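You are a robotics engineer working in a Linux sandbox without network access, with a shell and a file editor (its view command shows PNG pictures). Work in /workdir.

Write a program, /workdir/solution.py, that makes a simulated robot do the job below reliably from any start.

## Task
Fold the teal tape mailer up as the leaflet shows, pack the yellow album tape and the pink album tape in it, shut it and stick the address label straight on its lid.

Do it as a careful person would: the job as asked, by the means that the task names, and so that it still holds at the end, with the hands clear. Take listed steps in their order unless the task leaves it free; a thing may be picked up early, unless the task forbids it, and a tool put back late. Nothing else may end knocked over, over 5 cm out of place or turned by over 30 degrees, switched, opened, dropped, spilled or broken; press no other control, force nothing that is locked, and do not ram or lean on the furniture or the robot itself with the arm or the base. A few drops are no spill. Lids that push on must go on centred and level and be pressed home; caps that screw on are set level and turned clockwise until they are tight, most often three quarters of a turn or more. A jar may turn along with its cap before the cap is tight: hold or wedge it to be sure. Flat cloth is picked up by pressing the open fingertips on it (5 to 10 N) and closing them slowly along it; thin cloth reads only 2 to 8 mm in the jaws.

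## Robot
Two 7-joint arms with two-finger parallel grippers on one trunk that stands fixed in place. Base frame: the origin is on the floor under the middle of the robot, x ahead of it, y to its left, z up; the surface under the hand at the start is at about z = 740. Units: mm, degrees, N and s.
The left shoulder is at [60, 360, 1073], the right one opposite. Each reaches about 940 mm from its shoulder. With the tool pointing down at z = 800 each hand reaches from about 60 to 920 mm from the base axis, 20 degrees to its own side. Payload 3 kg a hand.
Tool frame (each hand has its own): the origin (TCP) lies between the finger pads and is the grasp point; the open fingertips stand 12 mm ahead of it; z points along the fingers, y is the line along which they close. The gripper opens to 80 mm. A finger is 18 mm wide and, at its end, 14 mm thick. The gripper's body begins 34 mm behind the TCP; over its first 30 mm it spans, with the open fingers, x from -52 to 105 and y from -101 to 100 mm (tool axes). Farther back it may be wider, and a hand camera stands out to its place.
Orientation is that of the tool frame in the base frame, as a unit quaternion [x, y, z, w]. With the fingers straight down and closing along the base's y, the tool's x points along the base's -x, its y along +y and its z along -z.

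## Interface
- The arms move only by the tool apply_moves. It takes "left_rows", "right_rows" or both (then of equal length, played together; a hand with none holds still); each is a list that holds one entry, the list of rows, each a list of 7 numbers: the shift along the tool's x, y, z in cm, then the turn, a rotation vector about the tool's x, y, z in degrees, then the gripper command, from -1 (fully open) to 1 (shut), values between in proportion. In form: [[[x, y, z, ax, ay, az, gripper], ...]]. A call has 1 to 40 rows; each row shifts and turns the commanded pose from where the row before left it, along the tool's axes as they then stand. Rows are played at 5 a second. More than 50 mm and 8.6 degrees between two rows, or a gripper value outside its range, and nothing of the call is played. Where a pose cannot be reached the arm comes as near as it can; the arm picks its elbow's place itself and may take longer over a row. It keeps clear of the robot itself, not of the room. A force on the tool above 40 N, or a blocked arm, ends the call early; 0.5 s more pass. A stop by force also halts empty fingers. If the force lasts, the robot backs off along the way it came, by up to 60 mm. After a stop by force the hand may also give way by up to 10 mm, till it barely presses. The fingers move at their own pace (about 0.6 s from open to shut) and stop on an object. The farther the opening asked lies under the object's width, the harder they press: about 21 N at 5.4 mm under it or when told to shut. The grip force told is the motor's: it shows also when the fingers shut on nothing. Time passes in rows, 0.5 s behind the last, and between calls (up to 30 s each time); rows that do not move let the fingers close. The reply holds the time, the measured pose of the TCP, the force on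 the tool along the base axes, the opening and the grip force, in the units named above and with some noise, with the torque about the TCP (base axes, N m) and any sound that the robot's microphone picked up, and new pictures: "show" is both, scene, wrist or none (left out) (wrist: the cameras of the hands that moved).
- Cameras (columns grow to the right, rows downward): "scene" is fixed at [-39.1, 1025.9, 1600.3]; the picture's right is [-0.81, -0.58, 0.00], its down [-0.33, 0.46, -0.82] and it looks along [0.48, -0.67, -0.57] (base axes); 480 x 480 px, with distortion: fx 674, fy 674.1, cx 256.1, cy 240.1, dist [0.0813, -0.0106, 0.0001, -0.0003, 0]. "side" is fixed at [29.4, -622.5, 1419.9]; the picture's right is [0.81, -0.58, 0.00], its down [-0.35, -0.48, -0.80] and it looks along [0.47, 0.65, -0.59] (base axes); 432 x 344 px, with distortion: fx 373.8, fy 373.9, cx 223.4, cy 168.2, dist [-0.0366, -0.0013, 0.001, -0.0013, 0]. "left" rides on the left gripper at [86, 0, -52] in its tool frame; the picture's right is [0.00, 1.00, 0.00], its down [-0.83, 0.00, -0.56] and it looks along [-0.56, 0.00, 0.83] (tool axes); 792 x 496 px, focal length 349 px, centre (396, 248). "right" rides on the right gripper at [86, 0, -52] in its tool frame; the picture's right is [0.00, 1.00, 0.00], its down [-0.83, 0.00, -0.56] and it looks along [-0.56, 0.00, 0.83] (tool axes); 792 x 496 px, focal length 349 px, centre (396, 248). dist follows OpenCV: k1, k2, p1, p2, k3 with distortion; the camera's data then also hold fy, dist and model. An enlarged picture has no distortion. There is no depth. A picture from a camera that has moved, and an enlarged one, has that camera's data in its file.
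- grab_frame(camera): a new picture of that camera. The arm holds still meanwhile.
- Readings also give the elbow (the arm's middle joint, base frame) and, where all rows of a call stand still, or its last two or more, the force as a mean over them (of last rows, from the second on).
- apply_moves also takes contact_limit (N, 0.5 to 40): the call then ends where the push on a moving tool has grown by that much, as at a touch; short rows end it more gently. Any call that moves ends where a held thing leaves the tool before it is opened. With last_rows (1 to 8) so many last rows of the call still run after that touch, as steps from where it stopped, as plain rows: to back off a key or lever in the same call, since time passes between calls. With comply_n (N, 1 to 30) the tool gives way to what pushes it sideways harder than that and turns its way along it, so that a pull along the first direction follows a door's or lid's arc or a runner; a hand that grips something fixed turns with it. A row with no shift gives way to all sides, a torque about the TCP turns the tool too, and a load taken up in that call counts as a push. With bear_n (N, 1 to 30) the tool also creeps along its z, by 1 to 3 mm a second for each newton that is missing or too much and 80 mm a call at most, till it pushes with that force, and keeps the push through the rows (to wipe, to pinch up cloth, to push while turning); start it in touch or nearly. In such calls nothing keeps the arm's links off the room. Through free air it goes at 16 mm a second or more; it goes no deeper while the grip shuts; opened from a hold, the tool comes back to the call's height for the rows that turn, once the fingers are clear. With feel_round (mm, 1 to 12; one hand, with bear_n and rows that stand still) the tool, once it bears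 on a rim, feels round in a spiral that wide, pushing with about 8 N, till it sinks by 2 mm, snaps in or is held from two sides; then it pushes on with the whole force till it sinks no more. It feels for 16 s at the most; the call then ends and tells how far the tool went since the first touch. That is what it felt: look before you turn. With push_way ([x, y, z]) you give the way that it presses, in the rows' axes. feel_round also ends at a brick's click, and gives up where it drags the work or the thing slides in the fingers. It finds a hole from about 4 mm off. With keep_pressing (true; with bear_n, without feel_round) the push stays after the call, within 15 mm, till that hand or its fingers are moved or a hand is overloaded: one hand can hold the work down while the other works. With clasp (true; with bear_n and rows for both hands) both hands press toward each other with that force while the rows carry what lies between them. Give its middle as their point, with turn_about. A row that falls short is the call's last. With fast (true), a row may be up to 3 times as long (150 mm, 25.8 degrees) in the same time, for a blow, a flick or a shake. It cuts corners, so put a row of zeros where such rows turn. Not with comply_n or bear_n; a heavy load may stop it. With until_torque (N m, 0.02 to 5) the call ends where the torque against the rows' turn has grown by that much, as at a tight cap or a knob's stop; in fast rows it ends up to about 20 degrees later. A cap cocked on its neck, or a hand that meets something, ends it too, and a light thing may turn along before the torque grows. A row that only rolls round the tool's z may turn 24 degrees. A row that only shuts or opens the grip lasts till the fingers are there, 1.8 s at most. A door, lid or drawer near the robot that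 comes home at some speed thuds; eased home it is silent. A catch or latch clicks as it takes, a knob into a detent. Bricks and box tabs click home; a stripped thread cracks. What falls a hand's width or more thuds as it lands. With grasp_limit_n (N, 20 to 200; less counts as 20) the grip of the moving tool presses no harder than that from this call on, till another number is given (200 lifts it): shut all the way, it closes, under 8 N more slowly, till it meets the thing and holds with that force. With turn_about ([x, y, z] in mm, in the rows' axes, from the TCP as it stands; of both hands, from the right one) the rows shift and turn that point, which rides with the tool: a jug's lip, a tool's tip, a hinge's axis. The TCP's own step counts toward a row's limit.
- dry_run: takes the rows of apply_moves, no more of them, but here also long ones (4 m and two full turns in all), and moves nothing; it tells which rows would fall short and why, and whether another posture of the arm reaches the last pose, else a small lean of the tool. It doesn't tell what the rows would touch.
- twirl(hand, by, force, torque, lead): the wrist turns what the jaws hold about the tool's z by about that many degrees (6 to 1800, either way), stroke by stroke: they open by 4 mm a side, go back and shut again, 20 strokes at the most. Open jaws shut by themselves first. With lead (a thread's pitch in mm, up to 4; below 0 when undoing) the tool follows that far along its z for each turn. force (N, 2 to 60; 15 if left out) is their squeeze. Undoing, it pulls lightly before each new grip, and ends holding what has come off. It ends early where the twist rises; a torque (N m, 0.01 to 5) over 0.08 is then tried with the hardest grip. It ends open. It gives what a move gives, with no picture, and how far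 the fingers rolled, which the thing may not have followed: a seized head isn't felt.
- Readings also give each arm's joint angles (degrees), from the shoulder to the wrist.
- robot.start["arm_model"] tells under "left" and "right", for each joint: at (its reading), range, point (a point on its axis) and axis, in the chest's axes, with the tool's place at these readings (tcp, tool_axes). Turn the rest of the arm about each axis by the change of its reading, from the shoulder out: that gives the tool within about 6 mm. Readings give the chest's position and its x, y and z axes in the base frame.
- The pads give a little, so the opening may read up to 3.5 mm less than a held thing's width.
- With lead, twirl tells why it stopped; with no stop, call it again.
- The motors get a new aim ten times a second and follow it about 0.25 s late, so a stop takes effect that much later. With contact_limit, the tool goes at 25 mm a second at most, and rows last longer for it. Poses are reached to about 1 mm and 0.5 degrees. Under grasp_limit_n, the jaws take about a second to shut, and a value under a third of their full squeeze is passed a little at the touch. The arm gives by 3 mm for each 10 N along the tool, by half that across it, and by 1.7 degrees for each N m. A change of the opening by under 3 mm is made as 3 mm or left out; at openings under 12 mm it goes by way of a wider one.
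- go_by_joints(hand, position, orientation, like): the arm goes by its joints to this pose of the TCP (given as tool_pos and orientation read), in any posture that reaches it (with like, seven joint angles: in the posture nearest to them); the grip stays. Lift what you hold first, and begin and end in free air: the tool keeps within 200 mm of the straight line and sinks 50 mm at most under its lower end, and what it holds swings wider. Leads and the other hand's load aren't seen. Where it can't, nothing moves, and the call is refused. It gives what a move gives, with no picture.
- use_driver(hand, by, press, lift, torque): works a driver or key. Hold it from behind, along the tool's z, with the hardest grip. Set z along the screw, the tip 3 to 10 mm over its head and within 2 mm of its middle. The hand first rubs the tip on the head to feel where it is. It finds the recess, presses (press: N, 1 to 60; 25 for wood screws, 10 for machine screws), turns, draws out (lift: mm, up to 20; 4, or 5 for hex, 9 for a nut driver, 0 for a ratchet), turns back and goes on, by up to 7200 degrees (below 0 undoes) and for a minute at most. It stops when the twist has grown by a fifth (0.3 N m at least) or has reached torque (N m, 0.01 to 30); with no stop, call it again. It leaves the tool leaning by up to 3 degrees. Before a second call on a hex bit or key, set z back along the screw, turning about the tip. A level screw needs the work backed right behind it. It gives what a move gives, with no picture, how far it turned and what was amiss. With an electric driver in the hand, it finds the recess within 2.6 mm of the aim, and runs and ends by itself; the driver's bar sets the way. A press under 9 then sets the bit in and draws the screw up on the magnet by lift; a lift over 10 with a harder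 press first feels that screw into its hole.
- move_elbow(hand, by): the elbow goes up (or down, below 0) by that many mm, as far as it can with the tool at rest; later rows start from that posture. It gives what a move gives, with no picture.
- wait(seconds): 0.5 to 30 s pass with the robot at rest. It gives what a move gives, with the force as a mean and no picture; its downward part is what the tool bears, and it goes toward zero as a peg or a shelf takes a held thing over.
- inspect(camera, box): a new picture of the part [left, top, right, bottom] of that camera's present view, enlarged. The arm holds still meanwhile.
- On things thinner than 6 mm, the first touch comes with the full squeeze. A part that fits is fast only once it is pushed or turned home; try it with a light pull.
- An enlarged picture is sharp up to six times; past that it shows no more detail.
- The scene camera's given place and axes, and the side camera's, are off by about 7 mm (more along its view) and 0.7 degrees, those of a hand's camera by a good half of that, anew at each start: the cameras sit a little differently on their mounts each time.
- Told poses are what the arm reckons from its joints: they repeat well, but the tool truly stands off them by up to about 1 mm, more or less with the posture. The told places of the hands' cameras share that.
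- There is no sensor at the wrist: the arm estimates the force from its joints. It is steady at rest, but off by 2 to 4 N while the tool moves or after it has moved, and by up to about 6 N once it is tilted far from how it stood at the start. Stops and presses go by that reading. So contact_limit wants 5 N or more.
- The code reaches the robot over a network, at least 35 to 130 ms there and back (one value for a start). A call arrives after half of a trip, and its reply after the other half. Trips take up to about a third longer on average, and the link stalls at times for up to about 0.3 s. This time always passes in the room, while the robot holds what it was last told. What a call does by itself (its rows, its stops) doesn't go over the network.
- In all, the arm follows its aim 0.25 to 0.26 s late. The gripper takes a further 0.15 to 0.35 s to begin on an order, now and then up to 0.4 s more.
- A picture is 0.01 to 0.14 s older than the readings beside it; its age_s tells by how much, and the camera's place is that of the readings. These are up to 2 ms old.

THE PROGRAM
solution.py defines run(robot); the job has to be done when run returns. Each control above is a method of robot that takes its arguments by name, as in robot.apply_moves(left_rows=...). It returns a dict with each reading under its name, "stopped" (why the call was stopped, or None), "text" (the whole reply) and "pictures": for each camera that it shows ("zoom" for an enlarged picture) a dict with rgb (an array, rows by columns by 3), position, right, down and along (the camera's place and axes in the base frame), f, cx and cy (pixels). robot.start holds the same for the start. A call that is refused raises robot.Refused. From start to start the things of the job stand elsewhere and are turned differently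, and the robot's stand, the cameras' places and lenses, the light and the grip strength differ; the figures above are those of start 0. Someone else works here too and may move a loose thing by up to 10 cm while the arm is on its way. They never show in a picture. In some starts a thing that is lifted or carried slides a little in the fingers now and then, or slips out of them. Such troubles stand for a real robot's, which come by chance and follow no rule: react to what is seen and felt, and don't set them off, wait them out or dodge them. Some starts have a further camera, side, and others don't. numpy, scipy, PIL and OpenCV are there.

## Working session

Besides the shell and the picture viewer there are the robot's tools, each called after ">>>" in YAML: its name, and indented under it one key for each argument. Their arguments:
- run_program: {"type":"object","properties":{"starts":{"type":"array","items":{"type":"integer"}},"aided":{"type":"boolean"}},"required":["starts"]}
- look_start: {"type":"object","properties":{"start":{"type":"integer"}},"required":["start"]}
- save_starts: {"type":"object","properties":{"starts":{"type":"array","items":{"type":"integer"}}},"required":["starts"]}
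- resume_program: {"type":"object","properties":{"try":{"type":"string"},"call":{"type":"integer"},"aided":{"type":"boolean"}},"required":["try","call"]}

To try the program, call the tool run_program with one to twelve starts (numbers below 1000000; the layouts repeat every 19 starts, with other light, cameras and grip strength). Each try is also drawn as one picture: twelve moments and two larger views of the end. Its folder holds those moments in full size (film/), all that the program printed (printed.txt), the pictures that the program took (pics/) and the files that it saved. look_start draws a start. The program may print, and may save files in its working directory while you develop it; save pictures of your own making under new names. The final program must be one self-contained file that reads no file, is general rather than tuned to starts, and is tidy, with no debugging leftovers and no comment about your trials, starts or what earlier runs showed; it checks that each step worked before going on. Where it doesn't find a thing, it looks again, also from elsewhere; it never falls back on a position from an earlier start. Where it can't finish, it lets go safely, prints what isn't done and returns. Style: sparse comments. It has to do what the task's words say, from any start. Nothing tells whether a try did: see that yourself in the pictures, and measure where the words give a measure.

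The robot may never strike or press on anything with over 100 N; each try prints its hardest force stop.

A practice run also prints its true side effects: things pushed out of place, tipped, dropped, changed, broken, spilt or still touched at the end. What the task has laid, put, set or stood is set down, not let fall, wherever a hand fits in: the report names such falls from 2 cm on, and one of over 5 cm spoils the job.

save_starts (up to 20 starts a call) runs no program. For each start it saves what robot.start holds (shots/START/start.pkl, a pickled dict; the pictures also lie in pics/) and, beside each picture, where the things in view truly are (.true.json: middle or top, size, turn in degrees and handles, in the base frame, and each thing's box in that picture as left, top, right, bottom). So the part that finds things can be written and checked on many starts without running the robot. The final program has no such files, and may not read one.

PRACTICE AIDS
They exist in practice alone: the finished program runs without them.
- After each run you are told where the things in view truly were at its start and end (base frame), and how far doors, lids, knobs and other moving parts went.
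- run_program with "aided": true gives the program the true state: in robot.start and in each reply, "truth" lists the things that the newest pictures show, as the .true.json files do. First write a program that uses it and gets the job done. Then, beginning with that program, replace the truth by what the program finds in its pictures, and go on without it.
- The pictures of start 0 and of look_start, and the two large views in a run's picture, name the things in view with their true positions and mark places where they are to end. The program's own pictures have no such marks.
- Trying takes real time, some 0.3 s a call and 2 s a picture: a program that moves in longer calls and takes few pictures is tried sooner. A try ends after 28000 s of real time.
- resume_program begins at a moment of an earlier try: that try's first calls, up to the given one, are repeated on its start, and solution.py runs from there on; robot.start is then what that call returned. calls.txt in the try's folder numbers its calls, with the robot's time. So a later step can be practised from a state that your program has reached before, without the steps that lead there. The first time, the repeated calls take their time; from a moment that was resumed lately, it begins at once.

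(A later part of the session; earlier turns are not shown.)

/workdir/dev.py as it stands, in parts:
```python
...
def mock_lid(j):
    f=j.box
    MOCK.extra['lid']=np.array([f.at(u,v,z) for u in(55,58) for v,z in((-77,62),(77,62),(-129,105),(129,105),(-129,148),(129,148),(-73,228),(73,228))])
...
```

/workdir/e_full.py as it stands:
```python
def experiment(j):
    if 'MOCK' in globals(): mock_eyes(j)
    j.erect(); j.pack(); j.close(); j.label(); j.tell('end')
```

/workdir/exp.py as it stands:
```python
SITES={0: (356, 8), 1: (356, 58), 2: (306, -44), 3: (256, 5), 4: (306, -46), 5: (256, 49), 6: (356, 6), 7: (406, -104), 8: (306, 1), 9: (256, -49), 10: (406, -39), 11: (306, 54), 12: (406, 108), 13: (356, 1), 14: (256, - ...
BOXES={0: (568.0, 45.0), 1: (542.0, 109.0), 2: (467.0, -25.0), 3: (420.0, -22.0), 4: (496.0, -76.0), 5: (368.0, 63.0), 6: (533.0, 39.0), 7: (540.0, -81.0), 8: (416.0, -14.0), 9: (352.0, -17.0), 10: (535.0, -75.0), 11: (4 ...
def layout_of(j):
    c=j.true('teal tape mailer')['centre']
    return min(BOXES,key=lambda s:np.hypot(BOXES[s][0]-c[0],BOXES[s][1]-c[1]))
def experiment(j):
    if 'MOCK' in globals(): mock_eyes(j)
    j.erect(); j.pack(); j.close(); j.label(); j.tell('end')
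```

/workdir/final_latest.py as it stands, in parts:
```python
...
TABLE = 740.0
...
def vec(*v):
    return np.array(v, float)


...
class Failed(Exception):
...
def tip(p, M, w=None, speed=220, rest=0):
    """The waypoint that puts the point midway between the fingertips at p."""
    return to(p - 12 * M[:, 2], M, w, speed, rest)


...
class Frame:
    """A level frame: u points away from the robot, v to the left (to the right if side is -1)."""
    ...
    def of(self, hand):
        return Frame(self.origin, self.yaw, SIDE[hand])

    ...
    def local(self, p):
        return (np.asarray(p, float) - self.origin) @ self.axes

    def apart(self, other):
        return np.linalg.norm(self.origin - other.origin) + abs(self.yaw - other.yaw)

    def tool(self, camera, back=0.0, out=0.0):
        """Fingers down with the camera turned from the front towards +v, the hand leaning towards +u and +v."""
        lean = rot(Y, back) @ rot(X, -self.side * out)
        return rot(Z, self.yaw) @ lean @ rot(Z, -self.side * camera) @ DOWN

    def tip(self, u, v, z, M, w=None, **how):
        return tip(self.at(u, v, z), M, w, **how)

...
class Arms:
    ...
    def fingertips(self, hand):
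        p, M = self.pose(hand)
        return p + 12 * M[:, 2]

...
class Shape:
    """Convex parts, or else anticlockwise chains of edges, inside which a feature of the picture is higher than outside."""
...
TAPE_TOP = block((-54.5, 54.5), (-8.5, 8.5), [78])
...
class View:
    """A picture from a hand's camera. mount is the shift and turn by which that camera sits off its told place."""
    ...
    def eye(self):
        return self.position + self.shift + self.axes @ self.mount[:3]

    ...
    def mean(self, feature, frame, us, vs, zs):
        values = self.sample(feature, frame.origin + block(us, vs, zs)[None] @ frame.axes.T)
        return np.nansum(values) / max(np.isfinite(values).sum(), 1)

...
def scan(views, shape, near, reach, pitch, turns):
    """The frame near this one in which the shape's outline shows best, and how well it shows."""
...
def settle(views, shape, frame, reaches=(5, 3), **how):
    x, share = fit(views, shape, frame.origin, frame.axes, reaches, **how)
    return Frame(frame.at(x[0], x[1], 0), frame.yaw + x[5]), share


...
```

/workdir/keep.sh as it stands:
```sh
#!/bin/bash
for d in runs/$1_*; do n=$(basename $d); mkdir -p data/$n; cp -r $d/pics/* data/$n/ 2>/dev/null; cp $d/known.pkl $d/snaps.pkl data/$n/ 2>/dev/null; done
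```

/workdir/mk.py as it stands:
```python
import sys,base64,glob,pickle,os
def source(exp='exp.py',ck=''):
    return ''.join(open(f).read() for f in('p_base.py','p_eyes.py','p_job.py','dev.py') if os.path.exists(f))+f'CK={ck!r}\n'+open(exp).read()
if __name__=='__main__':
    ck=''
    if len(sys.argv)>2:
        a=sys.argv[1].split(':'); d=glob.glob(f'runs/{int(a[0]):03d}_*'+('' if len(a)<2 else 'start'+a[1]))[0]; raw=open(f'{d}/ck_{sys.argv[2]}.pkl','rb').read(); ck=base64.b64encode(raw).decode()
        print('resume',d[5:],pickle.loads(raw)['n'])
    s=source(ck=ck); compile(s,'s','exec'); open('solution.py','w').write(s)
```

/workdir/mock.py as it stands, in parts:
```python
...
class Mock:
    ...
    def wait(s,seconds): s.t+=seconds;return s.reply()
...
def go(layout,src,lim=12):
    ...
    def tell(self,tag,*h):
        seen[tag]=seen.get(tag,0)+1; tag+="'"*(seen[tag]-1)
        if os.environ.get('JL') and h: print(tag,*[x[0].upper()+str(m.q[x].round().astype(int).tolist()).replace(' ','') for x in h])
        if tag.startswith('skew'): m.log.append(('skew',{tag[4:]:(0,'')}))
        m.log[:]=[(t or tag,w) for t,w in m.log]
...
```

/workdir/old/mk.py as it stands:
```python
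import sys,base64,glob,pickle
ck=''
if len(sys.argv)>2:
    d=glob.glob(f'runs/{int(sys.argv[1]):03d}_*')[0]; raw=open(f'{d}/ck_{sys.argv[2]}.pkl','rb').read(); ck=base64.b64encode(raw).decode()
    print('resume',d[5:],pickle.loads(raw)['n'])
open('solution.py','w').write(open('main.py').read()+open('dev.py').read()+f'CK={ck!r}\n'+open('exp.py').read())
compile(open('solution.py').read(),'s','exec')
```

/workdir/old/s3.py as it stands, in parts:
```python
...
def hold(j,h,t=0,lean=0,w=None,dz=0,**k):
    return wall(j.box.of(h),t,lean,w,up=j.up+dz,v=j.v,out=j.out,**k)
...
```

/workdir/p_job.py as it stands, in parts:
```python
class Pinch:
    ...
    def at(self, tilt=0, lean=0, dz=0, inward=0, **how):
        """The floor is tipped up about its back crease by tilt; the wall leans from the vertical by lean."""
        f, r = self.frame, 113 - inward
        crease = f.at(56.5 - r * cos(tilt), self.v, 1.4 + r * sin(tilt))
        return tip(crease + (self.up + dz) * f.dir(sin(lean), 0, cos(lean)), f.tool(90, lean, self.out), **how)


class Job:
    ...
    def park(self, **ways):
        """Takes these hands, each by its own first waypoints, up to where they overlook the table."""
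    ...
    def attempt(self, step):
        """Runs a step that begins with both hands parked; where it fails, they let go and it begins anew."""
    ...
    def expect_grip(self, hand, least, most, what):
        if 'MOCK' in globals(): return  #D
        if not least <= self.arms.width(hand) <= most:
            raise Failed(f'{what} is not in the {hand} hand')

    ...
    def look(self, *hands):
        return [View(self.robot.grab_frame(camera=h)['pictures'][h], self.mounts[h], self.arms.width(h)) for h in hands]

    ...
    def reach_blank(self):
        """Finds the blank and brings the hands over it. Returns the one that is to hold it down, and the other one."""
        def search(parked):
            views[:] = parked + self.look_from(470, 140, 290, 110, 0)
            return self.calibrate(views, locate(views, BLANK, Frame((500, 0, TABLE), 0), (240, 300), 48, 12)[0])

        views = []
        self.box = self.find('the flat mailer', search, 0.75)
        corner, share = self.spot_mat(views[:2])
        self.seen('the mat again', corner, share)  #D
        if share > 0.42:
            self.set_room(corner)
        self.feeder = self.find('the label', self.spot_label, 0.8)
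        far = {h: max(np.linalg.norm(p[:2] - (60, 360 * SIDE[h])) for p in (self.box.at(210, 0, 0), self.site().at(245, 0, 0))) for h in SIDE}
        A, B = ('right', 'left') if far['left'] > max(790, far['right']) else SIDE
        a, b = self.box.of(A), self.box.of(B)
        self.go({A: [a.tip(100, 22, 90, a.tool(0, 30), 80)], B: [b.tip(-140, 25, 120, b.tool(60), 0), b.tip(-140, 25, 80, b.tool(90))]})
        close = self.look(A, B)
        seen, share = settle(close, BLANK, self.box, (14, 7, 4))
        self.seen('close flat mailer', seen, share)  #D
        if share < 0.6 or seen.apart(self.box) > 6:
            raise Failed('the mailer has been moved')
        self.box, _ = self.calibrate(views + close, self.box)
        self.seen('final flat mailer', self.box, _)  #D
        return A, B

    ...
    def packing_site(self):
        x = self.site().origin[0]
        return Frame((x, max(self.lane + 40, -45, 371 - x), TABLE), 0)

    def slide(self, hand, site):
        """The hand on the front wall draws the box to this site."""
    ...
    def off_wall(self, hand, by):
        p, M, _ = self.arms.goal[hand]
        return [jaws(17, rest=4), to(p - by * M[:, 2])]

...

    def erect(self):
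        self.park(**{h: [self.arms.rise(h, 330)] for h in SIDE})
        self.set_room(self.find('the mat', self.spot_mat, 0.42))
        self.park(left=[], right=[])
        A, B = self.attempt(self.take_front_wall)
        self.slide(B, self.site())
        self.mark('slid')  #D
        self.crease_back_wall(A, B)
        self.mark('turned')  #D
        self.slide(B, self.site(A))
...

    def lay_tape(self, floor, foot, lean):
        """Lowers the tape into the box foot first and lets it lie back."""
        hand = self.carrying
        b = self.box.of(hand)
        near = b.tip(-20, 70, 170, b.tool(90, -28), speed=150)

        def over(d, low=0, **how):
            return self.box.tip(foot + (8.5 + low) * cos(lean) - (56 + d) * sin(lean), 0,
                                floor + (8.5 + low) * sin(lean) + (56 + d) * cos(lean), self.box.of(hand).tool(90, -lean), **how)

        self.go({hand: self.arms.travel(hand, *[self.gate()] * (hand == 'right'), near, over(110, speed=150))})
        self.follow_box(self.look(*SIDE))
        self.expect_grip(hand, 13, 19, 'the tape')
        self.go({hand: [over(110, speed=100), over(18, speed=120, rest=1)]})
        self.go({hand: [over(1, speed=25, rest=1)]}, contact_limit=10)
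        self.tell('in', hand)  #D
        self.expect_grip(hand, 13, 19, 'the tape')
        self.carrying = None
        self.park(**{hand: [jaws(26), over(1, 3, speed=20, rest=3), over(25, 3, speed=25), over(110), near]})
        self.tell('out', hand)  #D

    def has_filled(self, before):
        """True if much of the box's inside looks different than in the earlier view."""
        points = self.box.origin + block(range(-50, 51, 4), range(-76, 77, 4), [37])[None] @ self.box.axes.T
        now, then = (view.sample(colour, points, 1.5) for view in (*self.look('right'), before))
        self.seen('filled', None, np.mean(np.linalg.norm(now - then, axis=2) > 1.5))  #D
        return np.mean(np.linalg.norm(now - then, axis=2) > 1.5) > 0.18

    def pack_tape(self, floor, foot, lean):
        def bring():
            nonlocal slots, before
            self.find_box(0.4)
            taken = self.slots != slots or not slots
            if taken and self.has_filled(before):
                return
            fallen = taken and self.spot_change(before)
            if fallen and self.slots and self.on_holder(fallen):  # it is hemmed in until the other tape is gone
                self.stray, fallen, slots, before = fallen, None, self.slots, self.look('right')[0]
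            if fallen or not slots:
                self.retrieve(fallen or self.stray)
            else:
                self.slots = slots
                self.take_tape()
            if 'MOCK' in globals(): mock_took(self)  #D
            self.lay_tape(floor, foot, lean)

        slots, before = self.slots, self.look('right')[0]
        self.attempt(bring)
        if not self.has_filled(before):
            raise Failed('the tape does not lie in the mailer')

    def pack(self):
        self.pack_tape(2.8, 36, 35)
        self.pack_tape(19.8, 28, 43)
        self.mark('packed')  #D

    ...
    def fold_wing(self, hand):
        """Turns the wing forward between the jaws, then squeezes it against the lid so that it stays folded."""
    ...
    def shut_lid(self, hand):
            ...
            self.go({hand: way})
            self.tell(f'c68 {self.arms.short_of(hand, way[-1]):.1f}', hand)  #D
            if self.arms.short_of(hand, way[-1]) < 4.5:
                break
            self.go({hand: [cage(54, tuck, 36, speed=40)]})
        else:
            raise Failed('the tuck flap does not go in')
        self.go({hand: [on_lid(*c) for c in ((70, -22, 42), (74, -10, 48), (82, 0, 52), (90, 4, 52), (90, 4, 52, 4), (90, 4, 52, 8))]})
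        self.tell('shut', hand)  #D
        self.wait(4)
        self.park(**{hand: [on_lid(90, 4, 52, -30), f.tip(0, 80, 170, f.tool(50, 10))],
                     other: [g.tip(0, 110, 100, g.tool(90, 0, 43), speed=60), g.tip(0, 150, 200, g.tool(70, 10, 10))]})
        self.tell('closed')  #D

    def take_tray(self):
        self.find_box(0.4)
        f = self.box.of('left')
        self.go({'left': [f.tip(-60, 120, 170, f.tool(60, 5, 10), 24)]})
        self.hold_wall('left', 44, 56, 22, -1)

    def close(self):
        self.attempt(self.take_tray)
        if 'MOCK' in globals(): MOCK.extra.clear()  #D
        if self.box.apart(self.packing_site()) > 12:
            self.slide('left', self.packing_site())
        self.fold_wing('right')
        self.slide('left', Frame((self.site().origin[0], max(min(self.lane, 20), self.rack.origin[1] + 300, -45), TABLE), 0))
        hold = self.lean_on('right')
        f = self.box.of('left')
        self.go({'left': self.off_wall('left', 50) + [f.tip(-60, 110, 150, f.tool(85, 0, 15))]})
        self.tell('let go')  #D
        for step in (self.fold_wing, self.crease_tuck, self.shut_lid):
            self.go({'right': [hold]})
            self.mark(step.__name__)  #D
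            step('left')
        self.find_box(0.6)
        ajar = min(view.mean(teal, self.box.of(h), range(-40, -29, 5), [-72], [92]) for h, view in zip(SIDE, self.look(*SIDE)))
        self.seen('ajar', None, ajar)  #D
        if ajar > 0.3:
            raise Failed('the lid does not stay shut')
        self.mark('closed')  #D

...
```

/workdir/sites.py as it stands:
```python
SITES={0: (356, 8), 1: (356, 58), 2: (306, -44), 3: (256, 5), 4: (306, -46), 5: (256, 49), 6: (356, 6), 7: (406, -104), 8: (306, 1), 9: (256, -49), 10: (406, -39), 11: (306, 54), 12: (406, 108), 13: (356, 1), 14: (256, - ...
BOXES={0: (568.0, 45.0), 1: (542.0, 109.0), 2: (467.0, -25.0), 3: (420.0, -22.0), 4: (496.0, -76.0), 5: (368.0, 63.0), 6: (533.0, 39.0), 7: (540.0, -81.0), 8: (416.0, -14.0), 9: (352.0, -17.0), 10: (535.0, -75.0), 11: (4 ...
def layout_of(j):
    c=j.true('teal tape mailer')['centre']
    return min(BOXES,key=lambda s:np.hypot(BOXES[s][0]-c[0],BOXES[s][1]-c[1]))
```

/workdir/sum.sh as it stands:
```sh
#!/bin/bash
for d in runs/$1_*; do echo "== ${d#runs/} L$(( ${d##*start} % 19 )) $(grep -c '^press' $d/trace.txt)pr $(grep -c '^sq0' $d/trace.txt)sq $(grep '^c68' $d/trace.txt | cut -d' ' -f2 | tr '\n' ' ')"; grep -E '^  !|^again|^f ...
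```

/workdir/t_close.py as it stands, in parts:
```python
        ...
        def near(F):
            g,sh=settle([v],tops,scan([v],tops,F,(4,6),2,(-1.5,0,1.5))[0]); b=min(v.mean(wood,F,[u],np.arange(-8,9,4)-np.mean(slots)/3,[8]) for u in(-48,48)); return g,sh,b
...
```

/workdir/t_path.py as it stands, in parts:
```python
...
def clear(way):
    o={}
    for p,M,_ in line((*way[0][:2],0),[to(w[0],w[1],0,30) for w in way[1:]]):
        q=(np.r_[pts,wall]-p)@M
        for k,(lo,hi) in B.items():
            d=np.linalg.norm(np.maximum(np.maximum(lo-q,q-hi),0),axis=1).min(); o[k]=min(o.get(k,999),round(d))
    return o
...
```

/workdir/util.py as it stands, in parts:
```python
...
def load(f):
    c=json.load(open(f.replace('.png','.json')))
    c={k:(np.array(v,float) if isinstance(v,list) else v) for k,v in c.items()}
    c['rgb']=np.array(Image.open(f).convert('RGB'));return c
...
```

View /workdir/v/two.png

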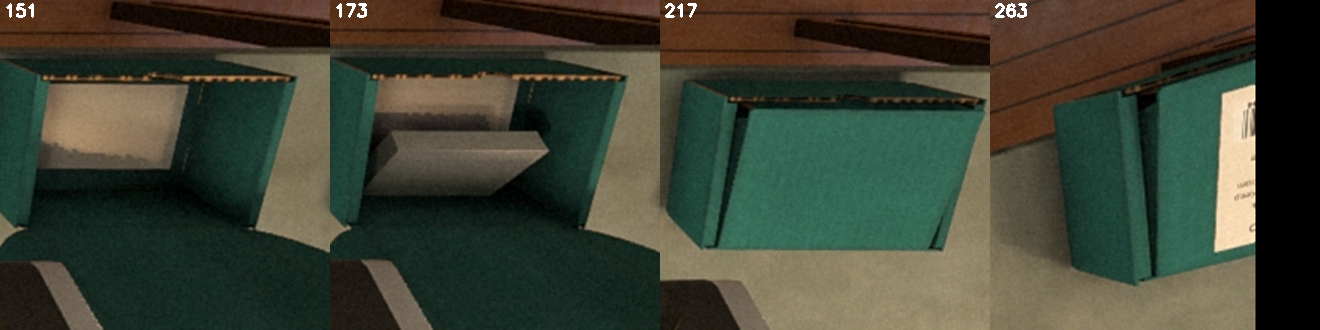

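```bash
cd /workdir
python3 - <<'E'
import glob,re,numpy as np
rows=[]
for f in sorted(glob.glob('runs/*/trace.txt'),key=lambda f:int(f.split('/')[1].split('_')[0])):
    r=int(f.split('/')[1].split('_')[0])
    if r<85: continue
    L=[l for l in open(f) if l.startswith(('in ','out '))]
    if len(L)!=4: continue
    g=[{m[0]:(int(m[1]),int(m[3]),int(m[4])) for m in re.findall(r'~([YP])\((-?\d+),(-?\d+),(-?\d+)\)y-?\d+t(\d+)',l)} for l in L]
    if len(g[1])!=1 or len(g[3])!=2 or not g[0]: continue
    a=list(g[1])[0]; b='YP'.replace(a,'')
    rows.append((r,f.split('start')[1][:-10],g[0][a][0],g[1][a][0],g[3][a][0],g[3][b][0]))
A=np.array([r[2:] for r in rows]); print(len(A))
for i,n in enumerate(['held','first after out','first after second','second']): print(n,np.percentile(A[:,i],[0,5,25,50,75,95,100]))
print([r for r in rows if min(r[3:])<-9])
E
cat sites.py e_full.py > exp.py; python3 mk.py
```

```text
73
held [20. 21. 22. 22. 22. 24. 25.]
first after out [-6.  -4.4 -2.   7.  10.  22.  24. ]
first after second [-15. -10.  -3.   3.   7.  10.  12.]
second [-11.  -6.   2.  12.  17.  19.  20.]
[(86, '83', 22, -4, -15, 17), (86, '88', 22, -4, -10, 18), (88, '112', 22, 22, -10, 19), (101, '134', 22, -2, -13, 19), (107, '175', 22, 22, -10, 17), (107, '176', 20, -2, -3, -11), (122, '183', 21, -5, -10, 18)]
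```

>>> run_program:
  starts: [216]
  aided: true

```text
start 216: the program ran to its end; ended at 499 s after 212 calls; force stops 0; side effects: none; picture: runs/126_start216/film.png
truly, at the start (base frame, mm): teal tape mailer middle [540.0, -81.0, 741.0], turned -89.0 degrees; yellow album tape middle [592.0, -388.0, 783.0], turned 167.0 degrees; teal tape mailer inside top [544.0, -81.0, 743.0], turned -89.0 degrees; pink album tape middle [576.0, -456.0, 783.0], turned 167.0 degrees; address label middle [498.0, 280.0, 815.0], turned -104.0 degrees; teal tape mailer left front ear middle [452.0, 27.0, 741.0], turned to -0.0 degrees (shut 90.0, open 0.0); teal tape mailer left wall top middle [537.0, 72.0, 741.0], turned to 0.0 degrees (shut 90.0, open 0.0); teal tape mailer left outer wall middle [537.0, 38.0, 741.0], turned to -0.0 degrees (shut 90.0, open 0.0); teal tape mailer left inner wall middle [536.0, 105.0, 741.0], turned to 0.0 degrees (shut 90.0, open 0.0); teal tape mailer left back ear middle [623.0, 31.0, 741.0], turned to 0.0 degrees (shut 90.0, open 0.0); teal tape mailer front wall middle [453.0, -83.0, 741.0], turned to 0.0 degrees (shut 90.0, open 0.0); label feeder middle [535.0, 271.0, 777.0], turned -104.0 degrees; teal tape mailer back wall middle [627.0, -79.0, 741.0], turned to -0.0 degrees (shut 90.0, open 0.0); teal tape mailer left lid wing middle [711.0, 23.0, 741.0], turned to 0.0 degrees (shut 90.0, open 0.0); teal tape mailer right inner wall middle [544.0, -267.0, 741.0], turned to 0.0 degrees (shut 90.0, open 0.0); teal tape mailer right front ear middle [457.0, -193.0, 741.0], turned to -0.0 degrees (shut 90.0, open 0.0)
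truly, at the end (base frame, mm): teal tape mailer middle [471.0, -44.0, 741.0], turned -90.0 degrees; yellow album tape middle [466.0, -43.0, 751.0], turned -89.0 degrees; teal tape mailer inside top [475.0, -44.0, 743.0], turned -90.0 degrees; pink album tape middle [486.0, -44.0, 768.0], turned -87.0 degrees; address label middle [471.0, -62.0, 802.0], turned -90.0 degrees; teal tape mailer left wall top middle [470.0, 41.0, 803.0], turned to 80.2 degrees (shut 90.0, open 0.0); teal tape mailer left front ear middle [439.0, 41.0, 771.0], turned to 89.5 degrees (shut 90.0, open 0.0); teal tape mailer left lid wing middle [471.0, 30.0, 778.0], turned to 98.7 degrees (shut 90.0, open 0.0); teal tape mailer left outer wall middle [470.0, 45.0, 772.0], turned to 89.6 degrees (shut 90.0, open 0.0); teal tape mailer left inner wall middle [470.0, 38.0, 774.0], turned to 99.1 degrees (shut 90.0, open 0.0); teal tape mailer left back ear middle [501.0, 41.0, 770.0], turned to 89.5 degrees (shut 90.0, open 0.0); teal tape mailer lid middle [471.0, -44.0, 800.0], turned to 91.5 degrees (shut 90.0, open 0.0); teal tape mailer right wall top middle [471.0, -129.0, 803.0], turned to 84.2 degrees (shut 90.0, open 0.0); teal tape mailer front wall middle [414.0, -44.0, 772.0], turned to 89.3 degrees (shut 90.0, open 0.0); label feeder middle [535.0, 270.0, 777.0], turned -104.0 degrees; teal tape mailer tuck flap middle [417.0, -44.0, 771.0], turned to 88.1 degrees (shut 90.0, open 0.0)
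truly, parts that move: teal tape mailer left front ear turns from 90 (shut) to 0 (open) degrees: -0 at the start, -0 to 141.7 on the way, 89.5 at the end; teal tape mailer left wall top turns from 90 (shut) to 0 (open) degrees: 0 at the start, 0 to 80.3 on the way, 80.2 at the end; teal tape mailer left outer wall turns from 90 (shut) to 0 (open) degrees: -0 at the start, -0.8 to 99.9 on the way, 89.6 at the end; teal tape mailer left inner wall turns from 90 (shut) to 0 (open) degrees: 0 at the start, 0 to 120.4 on the way, 99.1 at the end; teal tape mailer left back ear turns from 90 (shut) to 0 (open) degrees: 0 at the start, -0.1 to 131.7 on the way, 89.5 at the end; teal tape mailer front wall turns from 90 (shut) to 0 (open) degrees: 0 at the start, -31.2 to 92.4 on the way, 89.3 at the end; teal tape mailer back wall turns from 90 (shut) to 0 (open) degrees: -0 at the start, -0 to 136.2 on the way, 90.9 at the end; teal tape mailer left lid wing turns from 90 (shut) to 0 (open) degrees: 0 at the start, 0 to 170.2 on the way, 98.7 at the end
end t498 box(2,0,1) y-0 t0 lid=92 liw=99 llw=99 lwt=80 rwt=84 tuck=88 ~A(2,-18,62)y-90t2 ~P(17,0,28)y-87t180 ~Y(-3,1,11)y-89t180
```

```bash
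cd /workdir; ./keep.sh 126; ./sum.sh 126 200; grep -E '^(in|out|take|c68|shut|closed|\[ck (tray|packed))|ajar' runs/126_start216/trace.txt | sed -E 's/ (liw|lwt|riw|rwt|llw|rlw|lbe|rbe|lfe|rfe)=[-0-9]*//g' | cut -c1-190
```

```text
== 126_start216 L7 4pr 2sq 1.6 
take #46 t105 R(-57,-69,24.3) F(2,3,-0) w2.7 box(0,0,3) y-1 t1 bw=70 fw=87
take #74 t193 L(-57,56,42.4) F(2,1,0) w3.0 box(0,1,3) y0 t1
[ck tray #99]
in #115 t280 R(11,0,53.7) F(-1,2,-2) w16.5 box(-0,0,1) y0 t0 lid=-4 ~Y(22,1,37)y-90t124
out #118 t288 R(-78,-286,325.0) F(-1,3,-1) w79.9 box(1,1,1) y0 t0 lid=-4 ~Y(-4,1,11)y-90t180
in #135 t310 R(-4,0,66.9) F(-1,1,-1) w16.5 box(0,1,1) y0 t0 lid=-4 ~P(9,1,52)y-90t132 ~Y(-5,1,11)y-90t180
out #138 t318 R(-78,-288,325.2) F(1,2,1) w79.9 box(0,1,1) y0 t0 lid=-4 ~P(15,0,28)y-87t180 ~Y(-5,1,11)y-90t180
[ck packed #139]
take #143 t325 L(-57,56,45.1) F(-1,1,1) w2.7 box(-1,-0,1) y0 t0 lid=-4 ~P(15,-0,28)y-88t180 ~Y(-6,1,11)y-90t180
c68 1.6 #170 t418 L(-34,28,85.7) F(-2,0,4) w79.9 box(0,1,1) y0 t0 lid=66 tuck=109 ~P(15,1,28)y-87t180 ~Y(-5,2,11)y-89t180
shut #171 t421 L(-52,28,62.8) F(-4,4,17) w79.7 box(0,1,1) y0 t0 lid=92 tuck=88 ~P(15,1,28)y-87t180 ~Y(-5,2,11)y-89t180
closed #176 t434 box(0,1,1) y0 t0 lid=92 tuck=88 ~P(15,1,28)y-87t180 ~Y(-5,2,11)y-89t180
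  > ajar -0.09
```

```bash
cd /workdir; cp p_job.py old/p_job_125.py; grep -h '^shut' runs/1[0-2][0-9]_*/trace.txt | sed -E 's/.*L\(-?[0-9]+,-?[0-9]+,([0-9.]+)\).*/\1/' | sort -n | uniq -c | tr '\n' ';'; python3 - <<'E'
s=open('p_job.py').read()
def rep(a,b):
    global s
    assert s.count(a)==1,a
    s=s.replace(a,b)
rep("""        a, b = self.box.of(A), self.box.of(B)
        self.park(**{A: [a.tip(0, 130, 180, a.tool(0, 15))]})
        self.slide(B, self.packing_site())
        b = self.box.of(B)
        if 'MOCK' in globals(): mock_lid(self)  #D
        self.park(**{B: self.off_wall(B, 40) + [b.tip(-62, 90, 130, b.tool(70, 5, 10)), b.tip(-50, 150, 200, b.tool(30, 15))]})
""","""        a = self.box.of(A)
        self.park(**{A: [a.tip(0, 130, 180, a.tool(0, 15))]})
        self.slide(B, self.packing_site())
        if 'MOCK' in globals(): mock_lid(self)  #D
        self.leave_tray(B)
""")
old_take=s[s.index("    def take_tray(self):"):s.index("    def close(self):")]
rep(old_take,"")
rep("""    def erect(self):
""",old_take+'''    def leave_tray(self, hand):
        f = self.box.of(hand)
        self.park(**{hand: self.off_wall(hand, 40) + [f.tip(-62, 90, 130, f.tool(70, 5, 10)), f.tip(-50, 150, 200, f.tool(30, 15))]})

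    def erect(self):
''')
rep("""    def pack(self):
        self.pack_tape(2.8, 36, 35)
        self.pack_tape(19.8, 28, 43)
""",'''    def tip_back(self):
        """Tips the box by its front wall so that the tapes slide back, out of the tuck flap's way. The left hand keeps hold."""
        self.attempt(self.take_tray)
        if 'MOCK' in globals(): extra = MOCK.extra.copy(); MOCK.extra.clear()  #D
        if self.box.apart(self.packing_site()) > 12:
            self.slide('left', self.packing_site())
        up = [self.pinch.at(t, t - 1, speed=70) for t in (0, 3, 14, 25, 36)]
        self.go({'left': up})
        self.tell('tipped', 'left')  #D
        self.go({'left': up[::-1]})
        self.tell('level', 'left')  #D
        self.expect_grip('left', 1.5, 5, 'the front wall')

    def pack(self):
        self.pack_tape(2.8, 35)
        self.tip_back()
        self.leave_tray('left')
        self.pack_tape(19.8, 43)
''')
rep("def pack_tape(self, floor, foot, lean):","def pack_tape(self, floor, lean):")
rep("self.lay_tape(floor, foot, lean)","self.lay_tape(floor, lean)")
rep("def lay_tape(self, floor, foot, lean):","def lay_tape(self, floor, lean):")
rep("self.box.tip(foot + (8.5 + low)","self.box.tip(36 + (8.5 + low)")
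rep("""        self.attempt(self.take_tray)
        if 'MOCK' in globals(): MOCK.extra.clear()  #D
        if self.box.apart(self.packing_site()) > 12:
            self.slide('left', self.packing_site())
        self.fold_wing('right')
""","""        self.tip_back()
        self.fold_wing('right')
""")
rep("""        self.tell('shut', hand)  #D
        self.wait(4)
""","""        self.tell('shut', hand)  #D
        if 'MOCK' not in globals() and self.arms.fingertips(hand)[2] > TABLE + 66:  #M
            raise Failed('the lid does not go down')
        self.wait(4)
""")
s=s.replace("        if 'MOCK' not in globals() and self.arms.fingertips(hand)[2] > TABLE + 66:  #M\n","        if self.arms.fingertips(hand)[2] > TABLE + 66:\n")
s=s.replace("extra = MOCK.extra.copy(); MOCK.extra.clear()","MOCK.extra.clear()")
open('p_job.py','w').write(s)
E
cat > e_tip.py <<'E'
def experiment(j):
    Job.mark=lambda s,n:None
    j.stray=None
    j.pack(); j.look('right'); j.tell('packed'); j.close(); j.tell('end')
E
cat sites.py e_full.py > exp.py; LIM=4 python3 mock.py exp.py 2>&1 | cut -c1-260 | tail -22; cat sites.py e_tip.py > exp.py; python3 mk.py 126:216 tray
```

```text
      1 62.3;      8 62.4;      6 62.5;      4 62.6;     13 62.7;      5 62.8;      3 62.9;      3 63.0;      1 63.2;      1 76.9;in | R:lid body [19x 0]
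out | R:lid body [19x 0]
skew | l0  [11x 0]; l15  [3]; r0  [4 5 9 14 15]; r20  [8 16]
lab | nearL  [0:4 13:-6 17:-32]
skewl15 | L j2 [3]
off | R:pickup body [7:3]
wing | R j2 [7:2 10:2 12:3]
T138 | R:pickup l6 [8:4]
skewl0 | nearL  [13:3 17:-23]
labup | nearL  [13:1 17:-25]
labpinch | nearL  [13:-3 17:-28]
peeled | nearL  [13:-3 17:-28]
turned | nearR  [15:-4]
be1 | L:labelfe l5p [15:3]
be' | R:picksup body [15]
be1' | R:picksup body [15:2]
end | Jr:pickup l6 [15]
resume 126_start216 99
```

>>> resume_program:
  try: "126_start216"
  call: 99
  aided: true

```text
start 216: the program ran to its end; ended at 459 s after 93 calls; force stops 0; side effects: none; picture: runs/127_start216/film.png
truly, at the start (base frame, mm): teal tape mailer middle [540.0, -81.0, 741.0], turned -89.0 degrees; yellow album tape middle [592.0, -388.0, 783.0], turned 167.0 degrees; teal tape mailer inside top [544.0, -81.0, 743.0], turned -89.0 degrees; pink album tape middle [576.0, -456.0, 783.0], turned 167.0 degrees; address label middle [498.0, 280.0, 815.0], turned -104.0 degrees; teal tape mailer left front ear middle [452.0, 27.0, 741.0], turned to -0.0 degrees (shut 90.0, open 0.0); teal tape mailer left wall top middle [537.0, 72.0, 741.0], turned to 0.0 degrees (shut 90.0, open 0.0); teal tape mailer left outer wall middle [537.0, 38.0, 741.0], turned to -0.0 degrees (shut 90.0, open 0.0); teal tape mailer left inner wall middle [536.0, 105.0, 741.0], turned to 0.0 degrees (shut 90.0, open 0.0); teal tape mailer left back ear middle [623.0, 31.0, 741.0], turned to 0.0 degrees (shut 90.0, open 0.0); teal tape mailer front wall middle [453.0, -83.0, 741.0], turned to 0.0 degrees (shut 90.0, open 0.0); label feeder middle [535.0, 271.0, 777.0], turned -104.0 degrees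; teal tape mailer back wall middle [627.0, -79.0, 741.0], turned to -0.0 degrees (shut 90.0, open 0.0); teal tape mailer left lid wing middle [711.0, 23.0, 741.0], turned to 0.0 degrees (shut 90.0, open 0.0); teal tape mailer right inner wall middle [544.0, -267.0, 741.0], turned to 0.0 degrees (shut 90.0, open 0.0); teal tape mailer right front ear middle [457.0, -193.0, 741.0], turned to -0.0 degrees (shut 90.0, open 0.0)
truly, at the end (base frame, mm): teal tape mailer middle [473.0, -43.0, 741.0], turned -90.0 degrees; yellow album tape middle [493.0, -43.0, 751.0], turned -90.0 degrees; teal tape mailer inside top [477.0, -43.0, 743.0], turned -90.0 degrees; pink album tape middle [493.0, -42.0, 768.0], turned -90.0 degrees; address label middle [498.0, 280.0, 815.0], turned -104.0 degrees; teal tape mailer left wall top middle [473.0, 42.0, 803.0], turned to 80.2 degrees (shut 90.0, open 0.0); teal tape mailer left front ear middle [441.0, 42.0, 771.0], turned to 89.5 degrees (shut 90.0, open 0.0); teal tape mailer left lid wing middle [474.0, 30.0, 778.0], turned to 98.9 degrees (shut 90.0, open 0.0); teal tape mailer left outer wall middle [473.0, 45.0, 772.0], turned to 89.6 degrees (shut 90.0, open 0.0); teal tape mailer left inner wall middle [473.0, 38.0, 774.0], turned to 99.1 degrees (shut 90.0, open 0.0); teal tape mailer left back ear middle [504.0, 42.0, 770.0], turned to 89.5 degrees (shut 90.0, open 0.0); teal tape mailer lid middle [474.0, -43.0, 800.0], turned to 91.5 degrees (shut 90.0, open 0.0); teal tape mailer right wall top middle [474.0, -128.0, 803.0], turned to 84.2 degrees (shut 90.0, open 0.0); teal tape mailer front wall middle [416.0, -43.0, 772.0], turned to 89.4 degrees (shut 90.0, open 0.0); label feeder middle [535.0, 271.0, 777.0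], turned -104.0 degrees; teal tape mailer tuck flap middle [420.0, -43.0, 771.0], turned to 88.1 degrees (shut 90.0, open 0.0)
truly, parts that move: teal tape mailer left front ear turns from 90 (shut) to 0 (open) degrees: -0 at the start, -0 to 141.7 on the way, 89.5 at the end; teal tape mailer left wall top turns from 90 (shut) to 0 (open) degrees: 0 at the start, 0 to 80.3 on the way, 80.2 at the end; teal tape mailer left outer wall turns from 90 (shut) to 0 (open) degrees: -0 at the start, -0.8 to 99.9 on the way, 89.6 at the end; teal tape mailer left inner wall turns from 90 (shut) to 0 (open) degrees: 0 at the start, 0 to 120.4 on the way, 99.1 at the end; teal tape mailer left back ear turns from 90 (shut) to 0 (open) degrees: 0 at the start, -0.1 to 131.7 on the way, 89.5 at the end; teal tape mailer front wall turns from 90 (shut) to 0 (open) degrees: 0 at the start, -31.2 to 92.4 on the way, 89.4 at the end; teal tape mailer back wall turns from 90 (shut) to 0 (open) degrees: -0 at the start, -0 to 136.2 on the way, 90.9 at the end; teal tape mailer left lid wing turns from 90 (shut) to 0 (open) degrees: 0 at the start, -0.4 to 170.4 on the way, 98.9 at the end
end t458 box(1,0,1) y-0 t0 lid=92 liw=99 llw=99 lwt=80 rwt=84 tuck=88 ~P(21,1,28)y-90t180 ~Y(21,0,11)y-90t180
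```

```bash
cd /workdir; cat > tp.sh <<'E'
#!/bin/bash
for d in runs/$1_*; do echo "== ${d#runs/} L$(( ${d##*start} % 19 ))"; grep -E "^(${2:-in|out|take|tipped|level|wpinch|c68|shut|closed}|again|fail|  !)" $d/trace.txt | grep -v 'changed by as much' | sed -E 's/ (liw|lwt|riw|rwt|llw|rlw|lbe|rbe|lfe|rfe|tuck|bw|fw)=[-0-9]*//g; s/ #[0-9]+ t[0-9]+//; s/y-?(8[5-9]|9[0-5])t180//g' | cut -c1-${3:-170}; done
E
chmod +x tp.sh; ./tp.sh 127
```

```text
== 127_start216 L7
in R(10,-0,53.9) F(-1,2,-2) w16.5 box(-0,0,1) y0 t0 lid=-4 ~Y(21,0,37)y-90t124
out R(-78,-287,324.4) F(0,3,-0) w79.9 box(-0,0,1) y0 t0 lid=-4 ~Y(21,0,37)y-90t124
take L(-58,56,45.2) F(-1,2,-0) w2.7 box(-1,0,2) y-0 t0 lid=-4 ~Y(-7,0,12)
tipped L(-10,56,104.3) F(-2,3,-2) w2.7 box(11,1,35) y-0 t36 lid=-4 ~Y(33,0,32)y-90t144
level L(-58,56,45.6) F(-0,2,1) w2.7 box(-1,0,2) y-0 t0 lid=-4 ~Y(19,-1,12)
in R(3,-0,67.3) F(-2,3,-1) w16.5 box(1,0,1) y-0 t0 lid=-4 ~P(17,0,52)y-90t133 ~Y(21,0,11)
out R(-78,-286,325.2) F(-1,1,-0) w79.9 box(1,0,1) y-0 t0 lid=-4 ~P(20,0,28) ~Y(21,0,11)
take L(-58,56,45.4) F(-2,3,1) w2.7 box(-1,0,2) y-0 t0 lid=-4 ~P(18,1,28) ~Y(18,0,11)
tipped L(-10,56,104.0) F(-3,1,-2) w2.7 box(10,0,34) y-0 t36 lid=-4 ~P(43,1,44)y-90t144 ~Y(32,0,31)y-90t144
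level L(-58,56,45.8) F(-2,1,1) w2.7 box(-1,0,2) y-0 t0 lid=-4 ~P(19,1,28) ~Y(19,0,12)
wpinch R(56,-113,125.4) F(-0,2,-1) w2.7 box(-1,0,1) y-0 t0 ~P(19,1,28) ~Y(19,0,11)
wpinch L(57,113,126.1) F(-3,0,-0) w2.7 box(0,1,1) y0 t0 ~P(20,1,28) ~Y(20,1,11)
c68 1.5 L(-34,28,85.4) F(-3,-3,3) w79.9 box(0,2,1) y0 t0 lid=66 ~P(20,3,28) ~Y(20,2,11)
shut L(-51,28,62.7) F(-4,6,15) w79.9 box(0,2,1) y0 t0 lid=92 ~P(20,3,28) ~Y(20,2,11)
closed box(0,2,1) y0 t0 lid=92 ~P(20,3,28) ~Y(20,2,11)
```

```bash
cd /workdir; grep filled runs/127*/trace.txt; ./keep.sh 127; echo; grep -h 'filled' runs/1[01][0-9]_*/trace.txt runs/9[0-9]_*/trace.txt | awk '{print $3}' | sort -n | tr '\n' ' '; ls runs/127_start216/pics | grep png | tr '\n' ' '
```

```text
  > filled 0.47
  > filled 0.37

0.00 0.00 0.00 0.00 0.00 0.00 0.00 0.00 0.00 0.31 0.32 0.35 0.36 0.36 0.37 0.37 0.37 0.37 0.38 0.40 0.41 0.41 0.41 0.42 0.42 0.43 0.43 0.44 0.44 0.44 0.45 0.45 0.45 0.46 0.49 0.49 0.49 0.49 0.49 0.50 0.50 0.50 0.52 0.52 0.52 0.53 0.53 0.53 0.53 0.54 0.54 0.54 0.55 0.56 0.56 0.56 0.56 0.57 0.58 0.58 0.60 0.61 0.61 0.61 0.61 0.65 0.65 0.67 0.68 132_right.png 133_left.png 134_right.png 135_left.png 136_right.png 138_right.png 145_left.png 146_right.png 153_right.png 154_left.png 155_right.png 164_right.png 165_left.png 166_right.png 167_left.png 168_right.png 170_right.png 177_left.png 178_right.png 185_right.png 186_right.png 187_left.png 188_right.png 231_left.png 232_right.png 233_left.png 234_right.png grep: runs/9[0-9]_*/trace.txt: No such file or directory
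```

```bash
cd /workdir; cat > t_crop.py <<'E'
import sys,cv2,numpy as np,os
def crop(f,r=95):
    im=cv2.imread(f); b,g,rr=cv2.split(im.astype(float)); m=((g-rr)/(g+rr+20)>0.25).astype(np.uint8)
    m=cv2.morphologyEx(m,cv2.MORPH_CLOSE,np.ones((25,25)))
    n,l,st,c=cv2.connectedComponentsWithStats(m); k=1+st[1:,4].argmax(); x,y=st[k,0]+min(st[k,2]//2,85),st[k,1]+min(st[k,3]//2,60)
    im=cv2.copyMakeBorder(im,200,200,200,200,0); t=cv2.resize(im[y+200-r:y+200+r,x+200-r:x+200+r],(300,300),interpolation=cv2.INTER_CUBIC)
    cv2.putText(t,os.path.basename(f)[:3],(4,16),0,0.55,(255,255,255),2); return t
cv2.imwrite('v/two.png',np.hstack([crop(f) for f in sys.argv[1:]]))
E
d=runs/127_start216/pics; python3 t_crop.py $d/132_right.png $d/153_right.png $d/164_right.png $d/185_right.png
```

```text
(no output)
```

View /workdir/v/two.png

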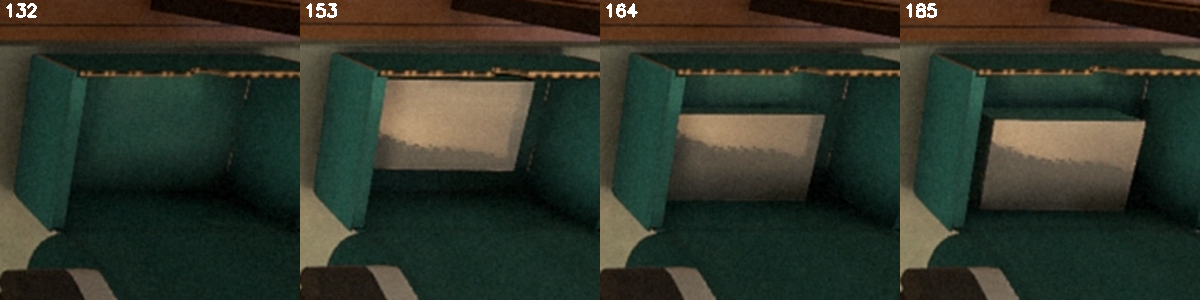

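```bash
cd /workdir; python3 - <<'E'
s=open('p_job.py').read()
a="> 1.5) > 0.18"; assert s.count(a)==1
s=s.replace(a,"> 1.5) > 0.09").replace("True if much of the box's inside looks different","True if a good part of the box's inside looks different")
open('p_job.py','w').write(s)
E
cat t_rosy.py | head -30; python3 - <<'E'
import glob,os,cv2,numpy as np
out=[]
for d in ('runs/125_start217','runs/125_start214','runs/123_start201'):
    R=sorted(glob.glob(d+'/pics/*_right.png')); n=[int(os.path.basename(f).split('_')[0]) for f in R]
    k=[i for i in range(len(n)-1) if n[i+1]-n[i]>35][-1]
    out.append(cv2.imread(R[k-9])[100:420,190:600]); print(R[k-9])
cv2.imwrite('v/two.png',np.hstack(out))
E
```

```text
from vt import *
ims=[];done=set()
def yellow(r,g,b): return (g-b)/(r+g+b+30)
for d in sorted(glob.glob('data/09[1]*')+glob.glob('data/088*')+glob.glob('data/086*')):
    o=D(d); S=o.snaps
    if not S: continue
    files=o.files[-len(S):]
    ks=[k for k,s in enumerate(S) if s['line']=='take_tape']
    if not ks: continue
    k=ks[0]; s=S[k]; v=View(pic(files[k]),s['mount'],s['w'])
    y,p=(o.true(c+' album tape',3,0) for c in('yellow','pink')); f=Frame((y.origin+p.origin)/2,y.yaw); vy=np.sign(f.local(y.origin)[1])*35
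    m=lambda F,vv,us=range(-40,41,8),zs=range(35,71,7): v.mean(F,f,us,[vv-8.5*np.sign(vv)],zs)
    vv=max((-35,35),key=lambda q:abs(q-f.local(v.eye())[1])); r=m(rosy,vv)-v.mean(rosy,f,range(-40,41,8),[vv],[78])
    ims.append((vv==vy,round(float(r),3)))
print(sorted(r for y,r in ims if y)); print(sorted(r for y,r in ims if not y))
runs/125_start217/pics/136_right.png
runs/125_start214/pics/140_right.png
runs/123_start201/pics/139_right.png
```

View /workdir/v/two.png

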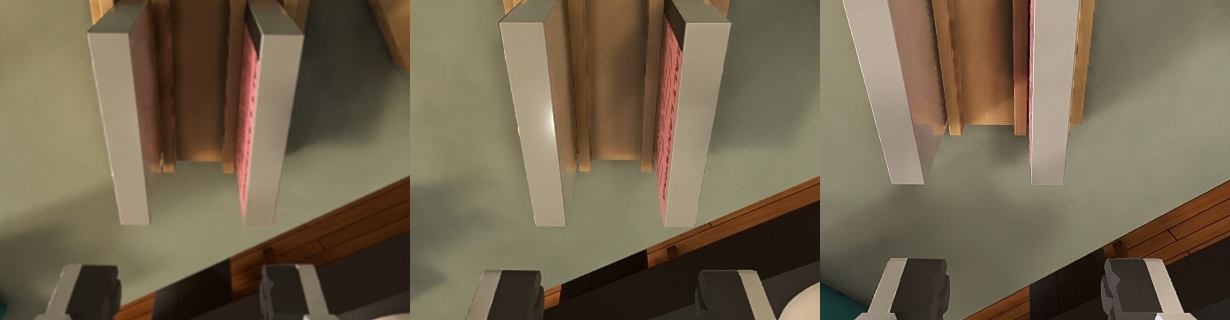

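```bash
cd /workdir; cat > t_rosy2.py <<'E'
import glob,os,json,sys
sys.path.insert(0,'old'); from final_123 import *
res=[]
for d in sorted(glob.glob('runs/12[35]_*')+glob.glob('runs/114_*')+glob.glob('runs/102_*')):
    for f in sorted(glob.glob(d+'/pics/*_right.png')):
        if not os.path.exists(f[:-3]+'json'): continue
        c=json.load(open(f[:-3]+'json'))
        if abs(c['position'][2]-(740+150+64))>2.5 or int(os.path.basename(f)[:3])<110: continue
        c['rgb']=cv2.imread(f)[...,::-1]; v=View(c,np.zeros(6),45)
        al=vec(*c['along']); h=al*[1,1,0]; h/=np.linalg.norm(h); near=vec(*c['position'])+86*h; near[2]=740
        tops=Shape(colour,*[TAPE_TOP+q*Y for q in(-35,35)])
        fr,_=scan([v],tops,Frame(near+15*X,np.degrees(np.arctan2(h[1],h[0]))),26,2,[0]); fr,sh=settle([v],tops,fr)
        al=range(-40,41,8); e=fr.local(v.eye())[1]
        m={q:v.mean(rosy,fr,al,[q-8.5*np.sign(q)],range(35,71,7))-v.mean(rosy,fr,al,[q],[78]) for q in(-35,35)}
        q=max(m,key=lambda q:abs(q-e)); res.append((round(float(m[q]),2),round(float(m[-q]),2),int(e),d[-3:])); break
print(' '.join(f'{a}/{b}({e},{n})' for a,b,e,n in sorted(res)))
E
python3 t_rosy2.py
```

```text
0.01/0.09(13,203) 0.01/0.1(0,204) 0.01/0.1(15,158) 0.01/0.15(0,209) 0.01/0.15(14,186) 0.01/0.16(-4,152) 0.01/0.16(-2,190) 0.01/0.17(0,156) 0.01/0.17(0,185) 0.01/0.17(0,188) 0.01/0.18(0,157) 0.02/0.0(25,162) 0.02/0.0(31,208) 0.02/0.0(32,189) 0.02/0.15(18,163) 0.02/0.17(-3,216) 0.02/0.18(1,214) 0.03/0.0(25,181) 0.03/0.01(16,154) 0.03/0.05(24,182) 0.03/0.12(8,184) 0.03/0.14(0,161) 0.03/0.14(13,211) 0.03/0.14(24,201) 0.03/0.15(0,187) 0.03/0.15(15,205) 0.03/0.17(1,218) 0.04/0.09(25,200) 0.04/0.14(-4,207) 0.05/0.18(12,215) 0.07/0.18(3,217) 0.13/0.01(5,212) 0.15/0.0(22,183) 0.15/0.01(1,213) 0.15/0.02(-3,206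) 0.16/0.02(5,153) 0.16/0.02(24,202) 0.16/0.03(7,191) 0.16/0.03(7,210) 0.17/0.01(3,171) 0.18/0.02(0,159) 0.19/0.03(0,160)
```

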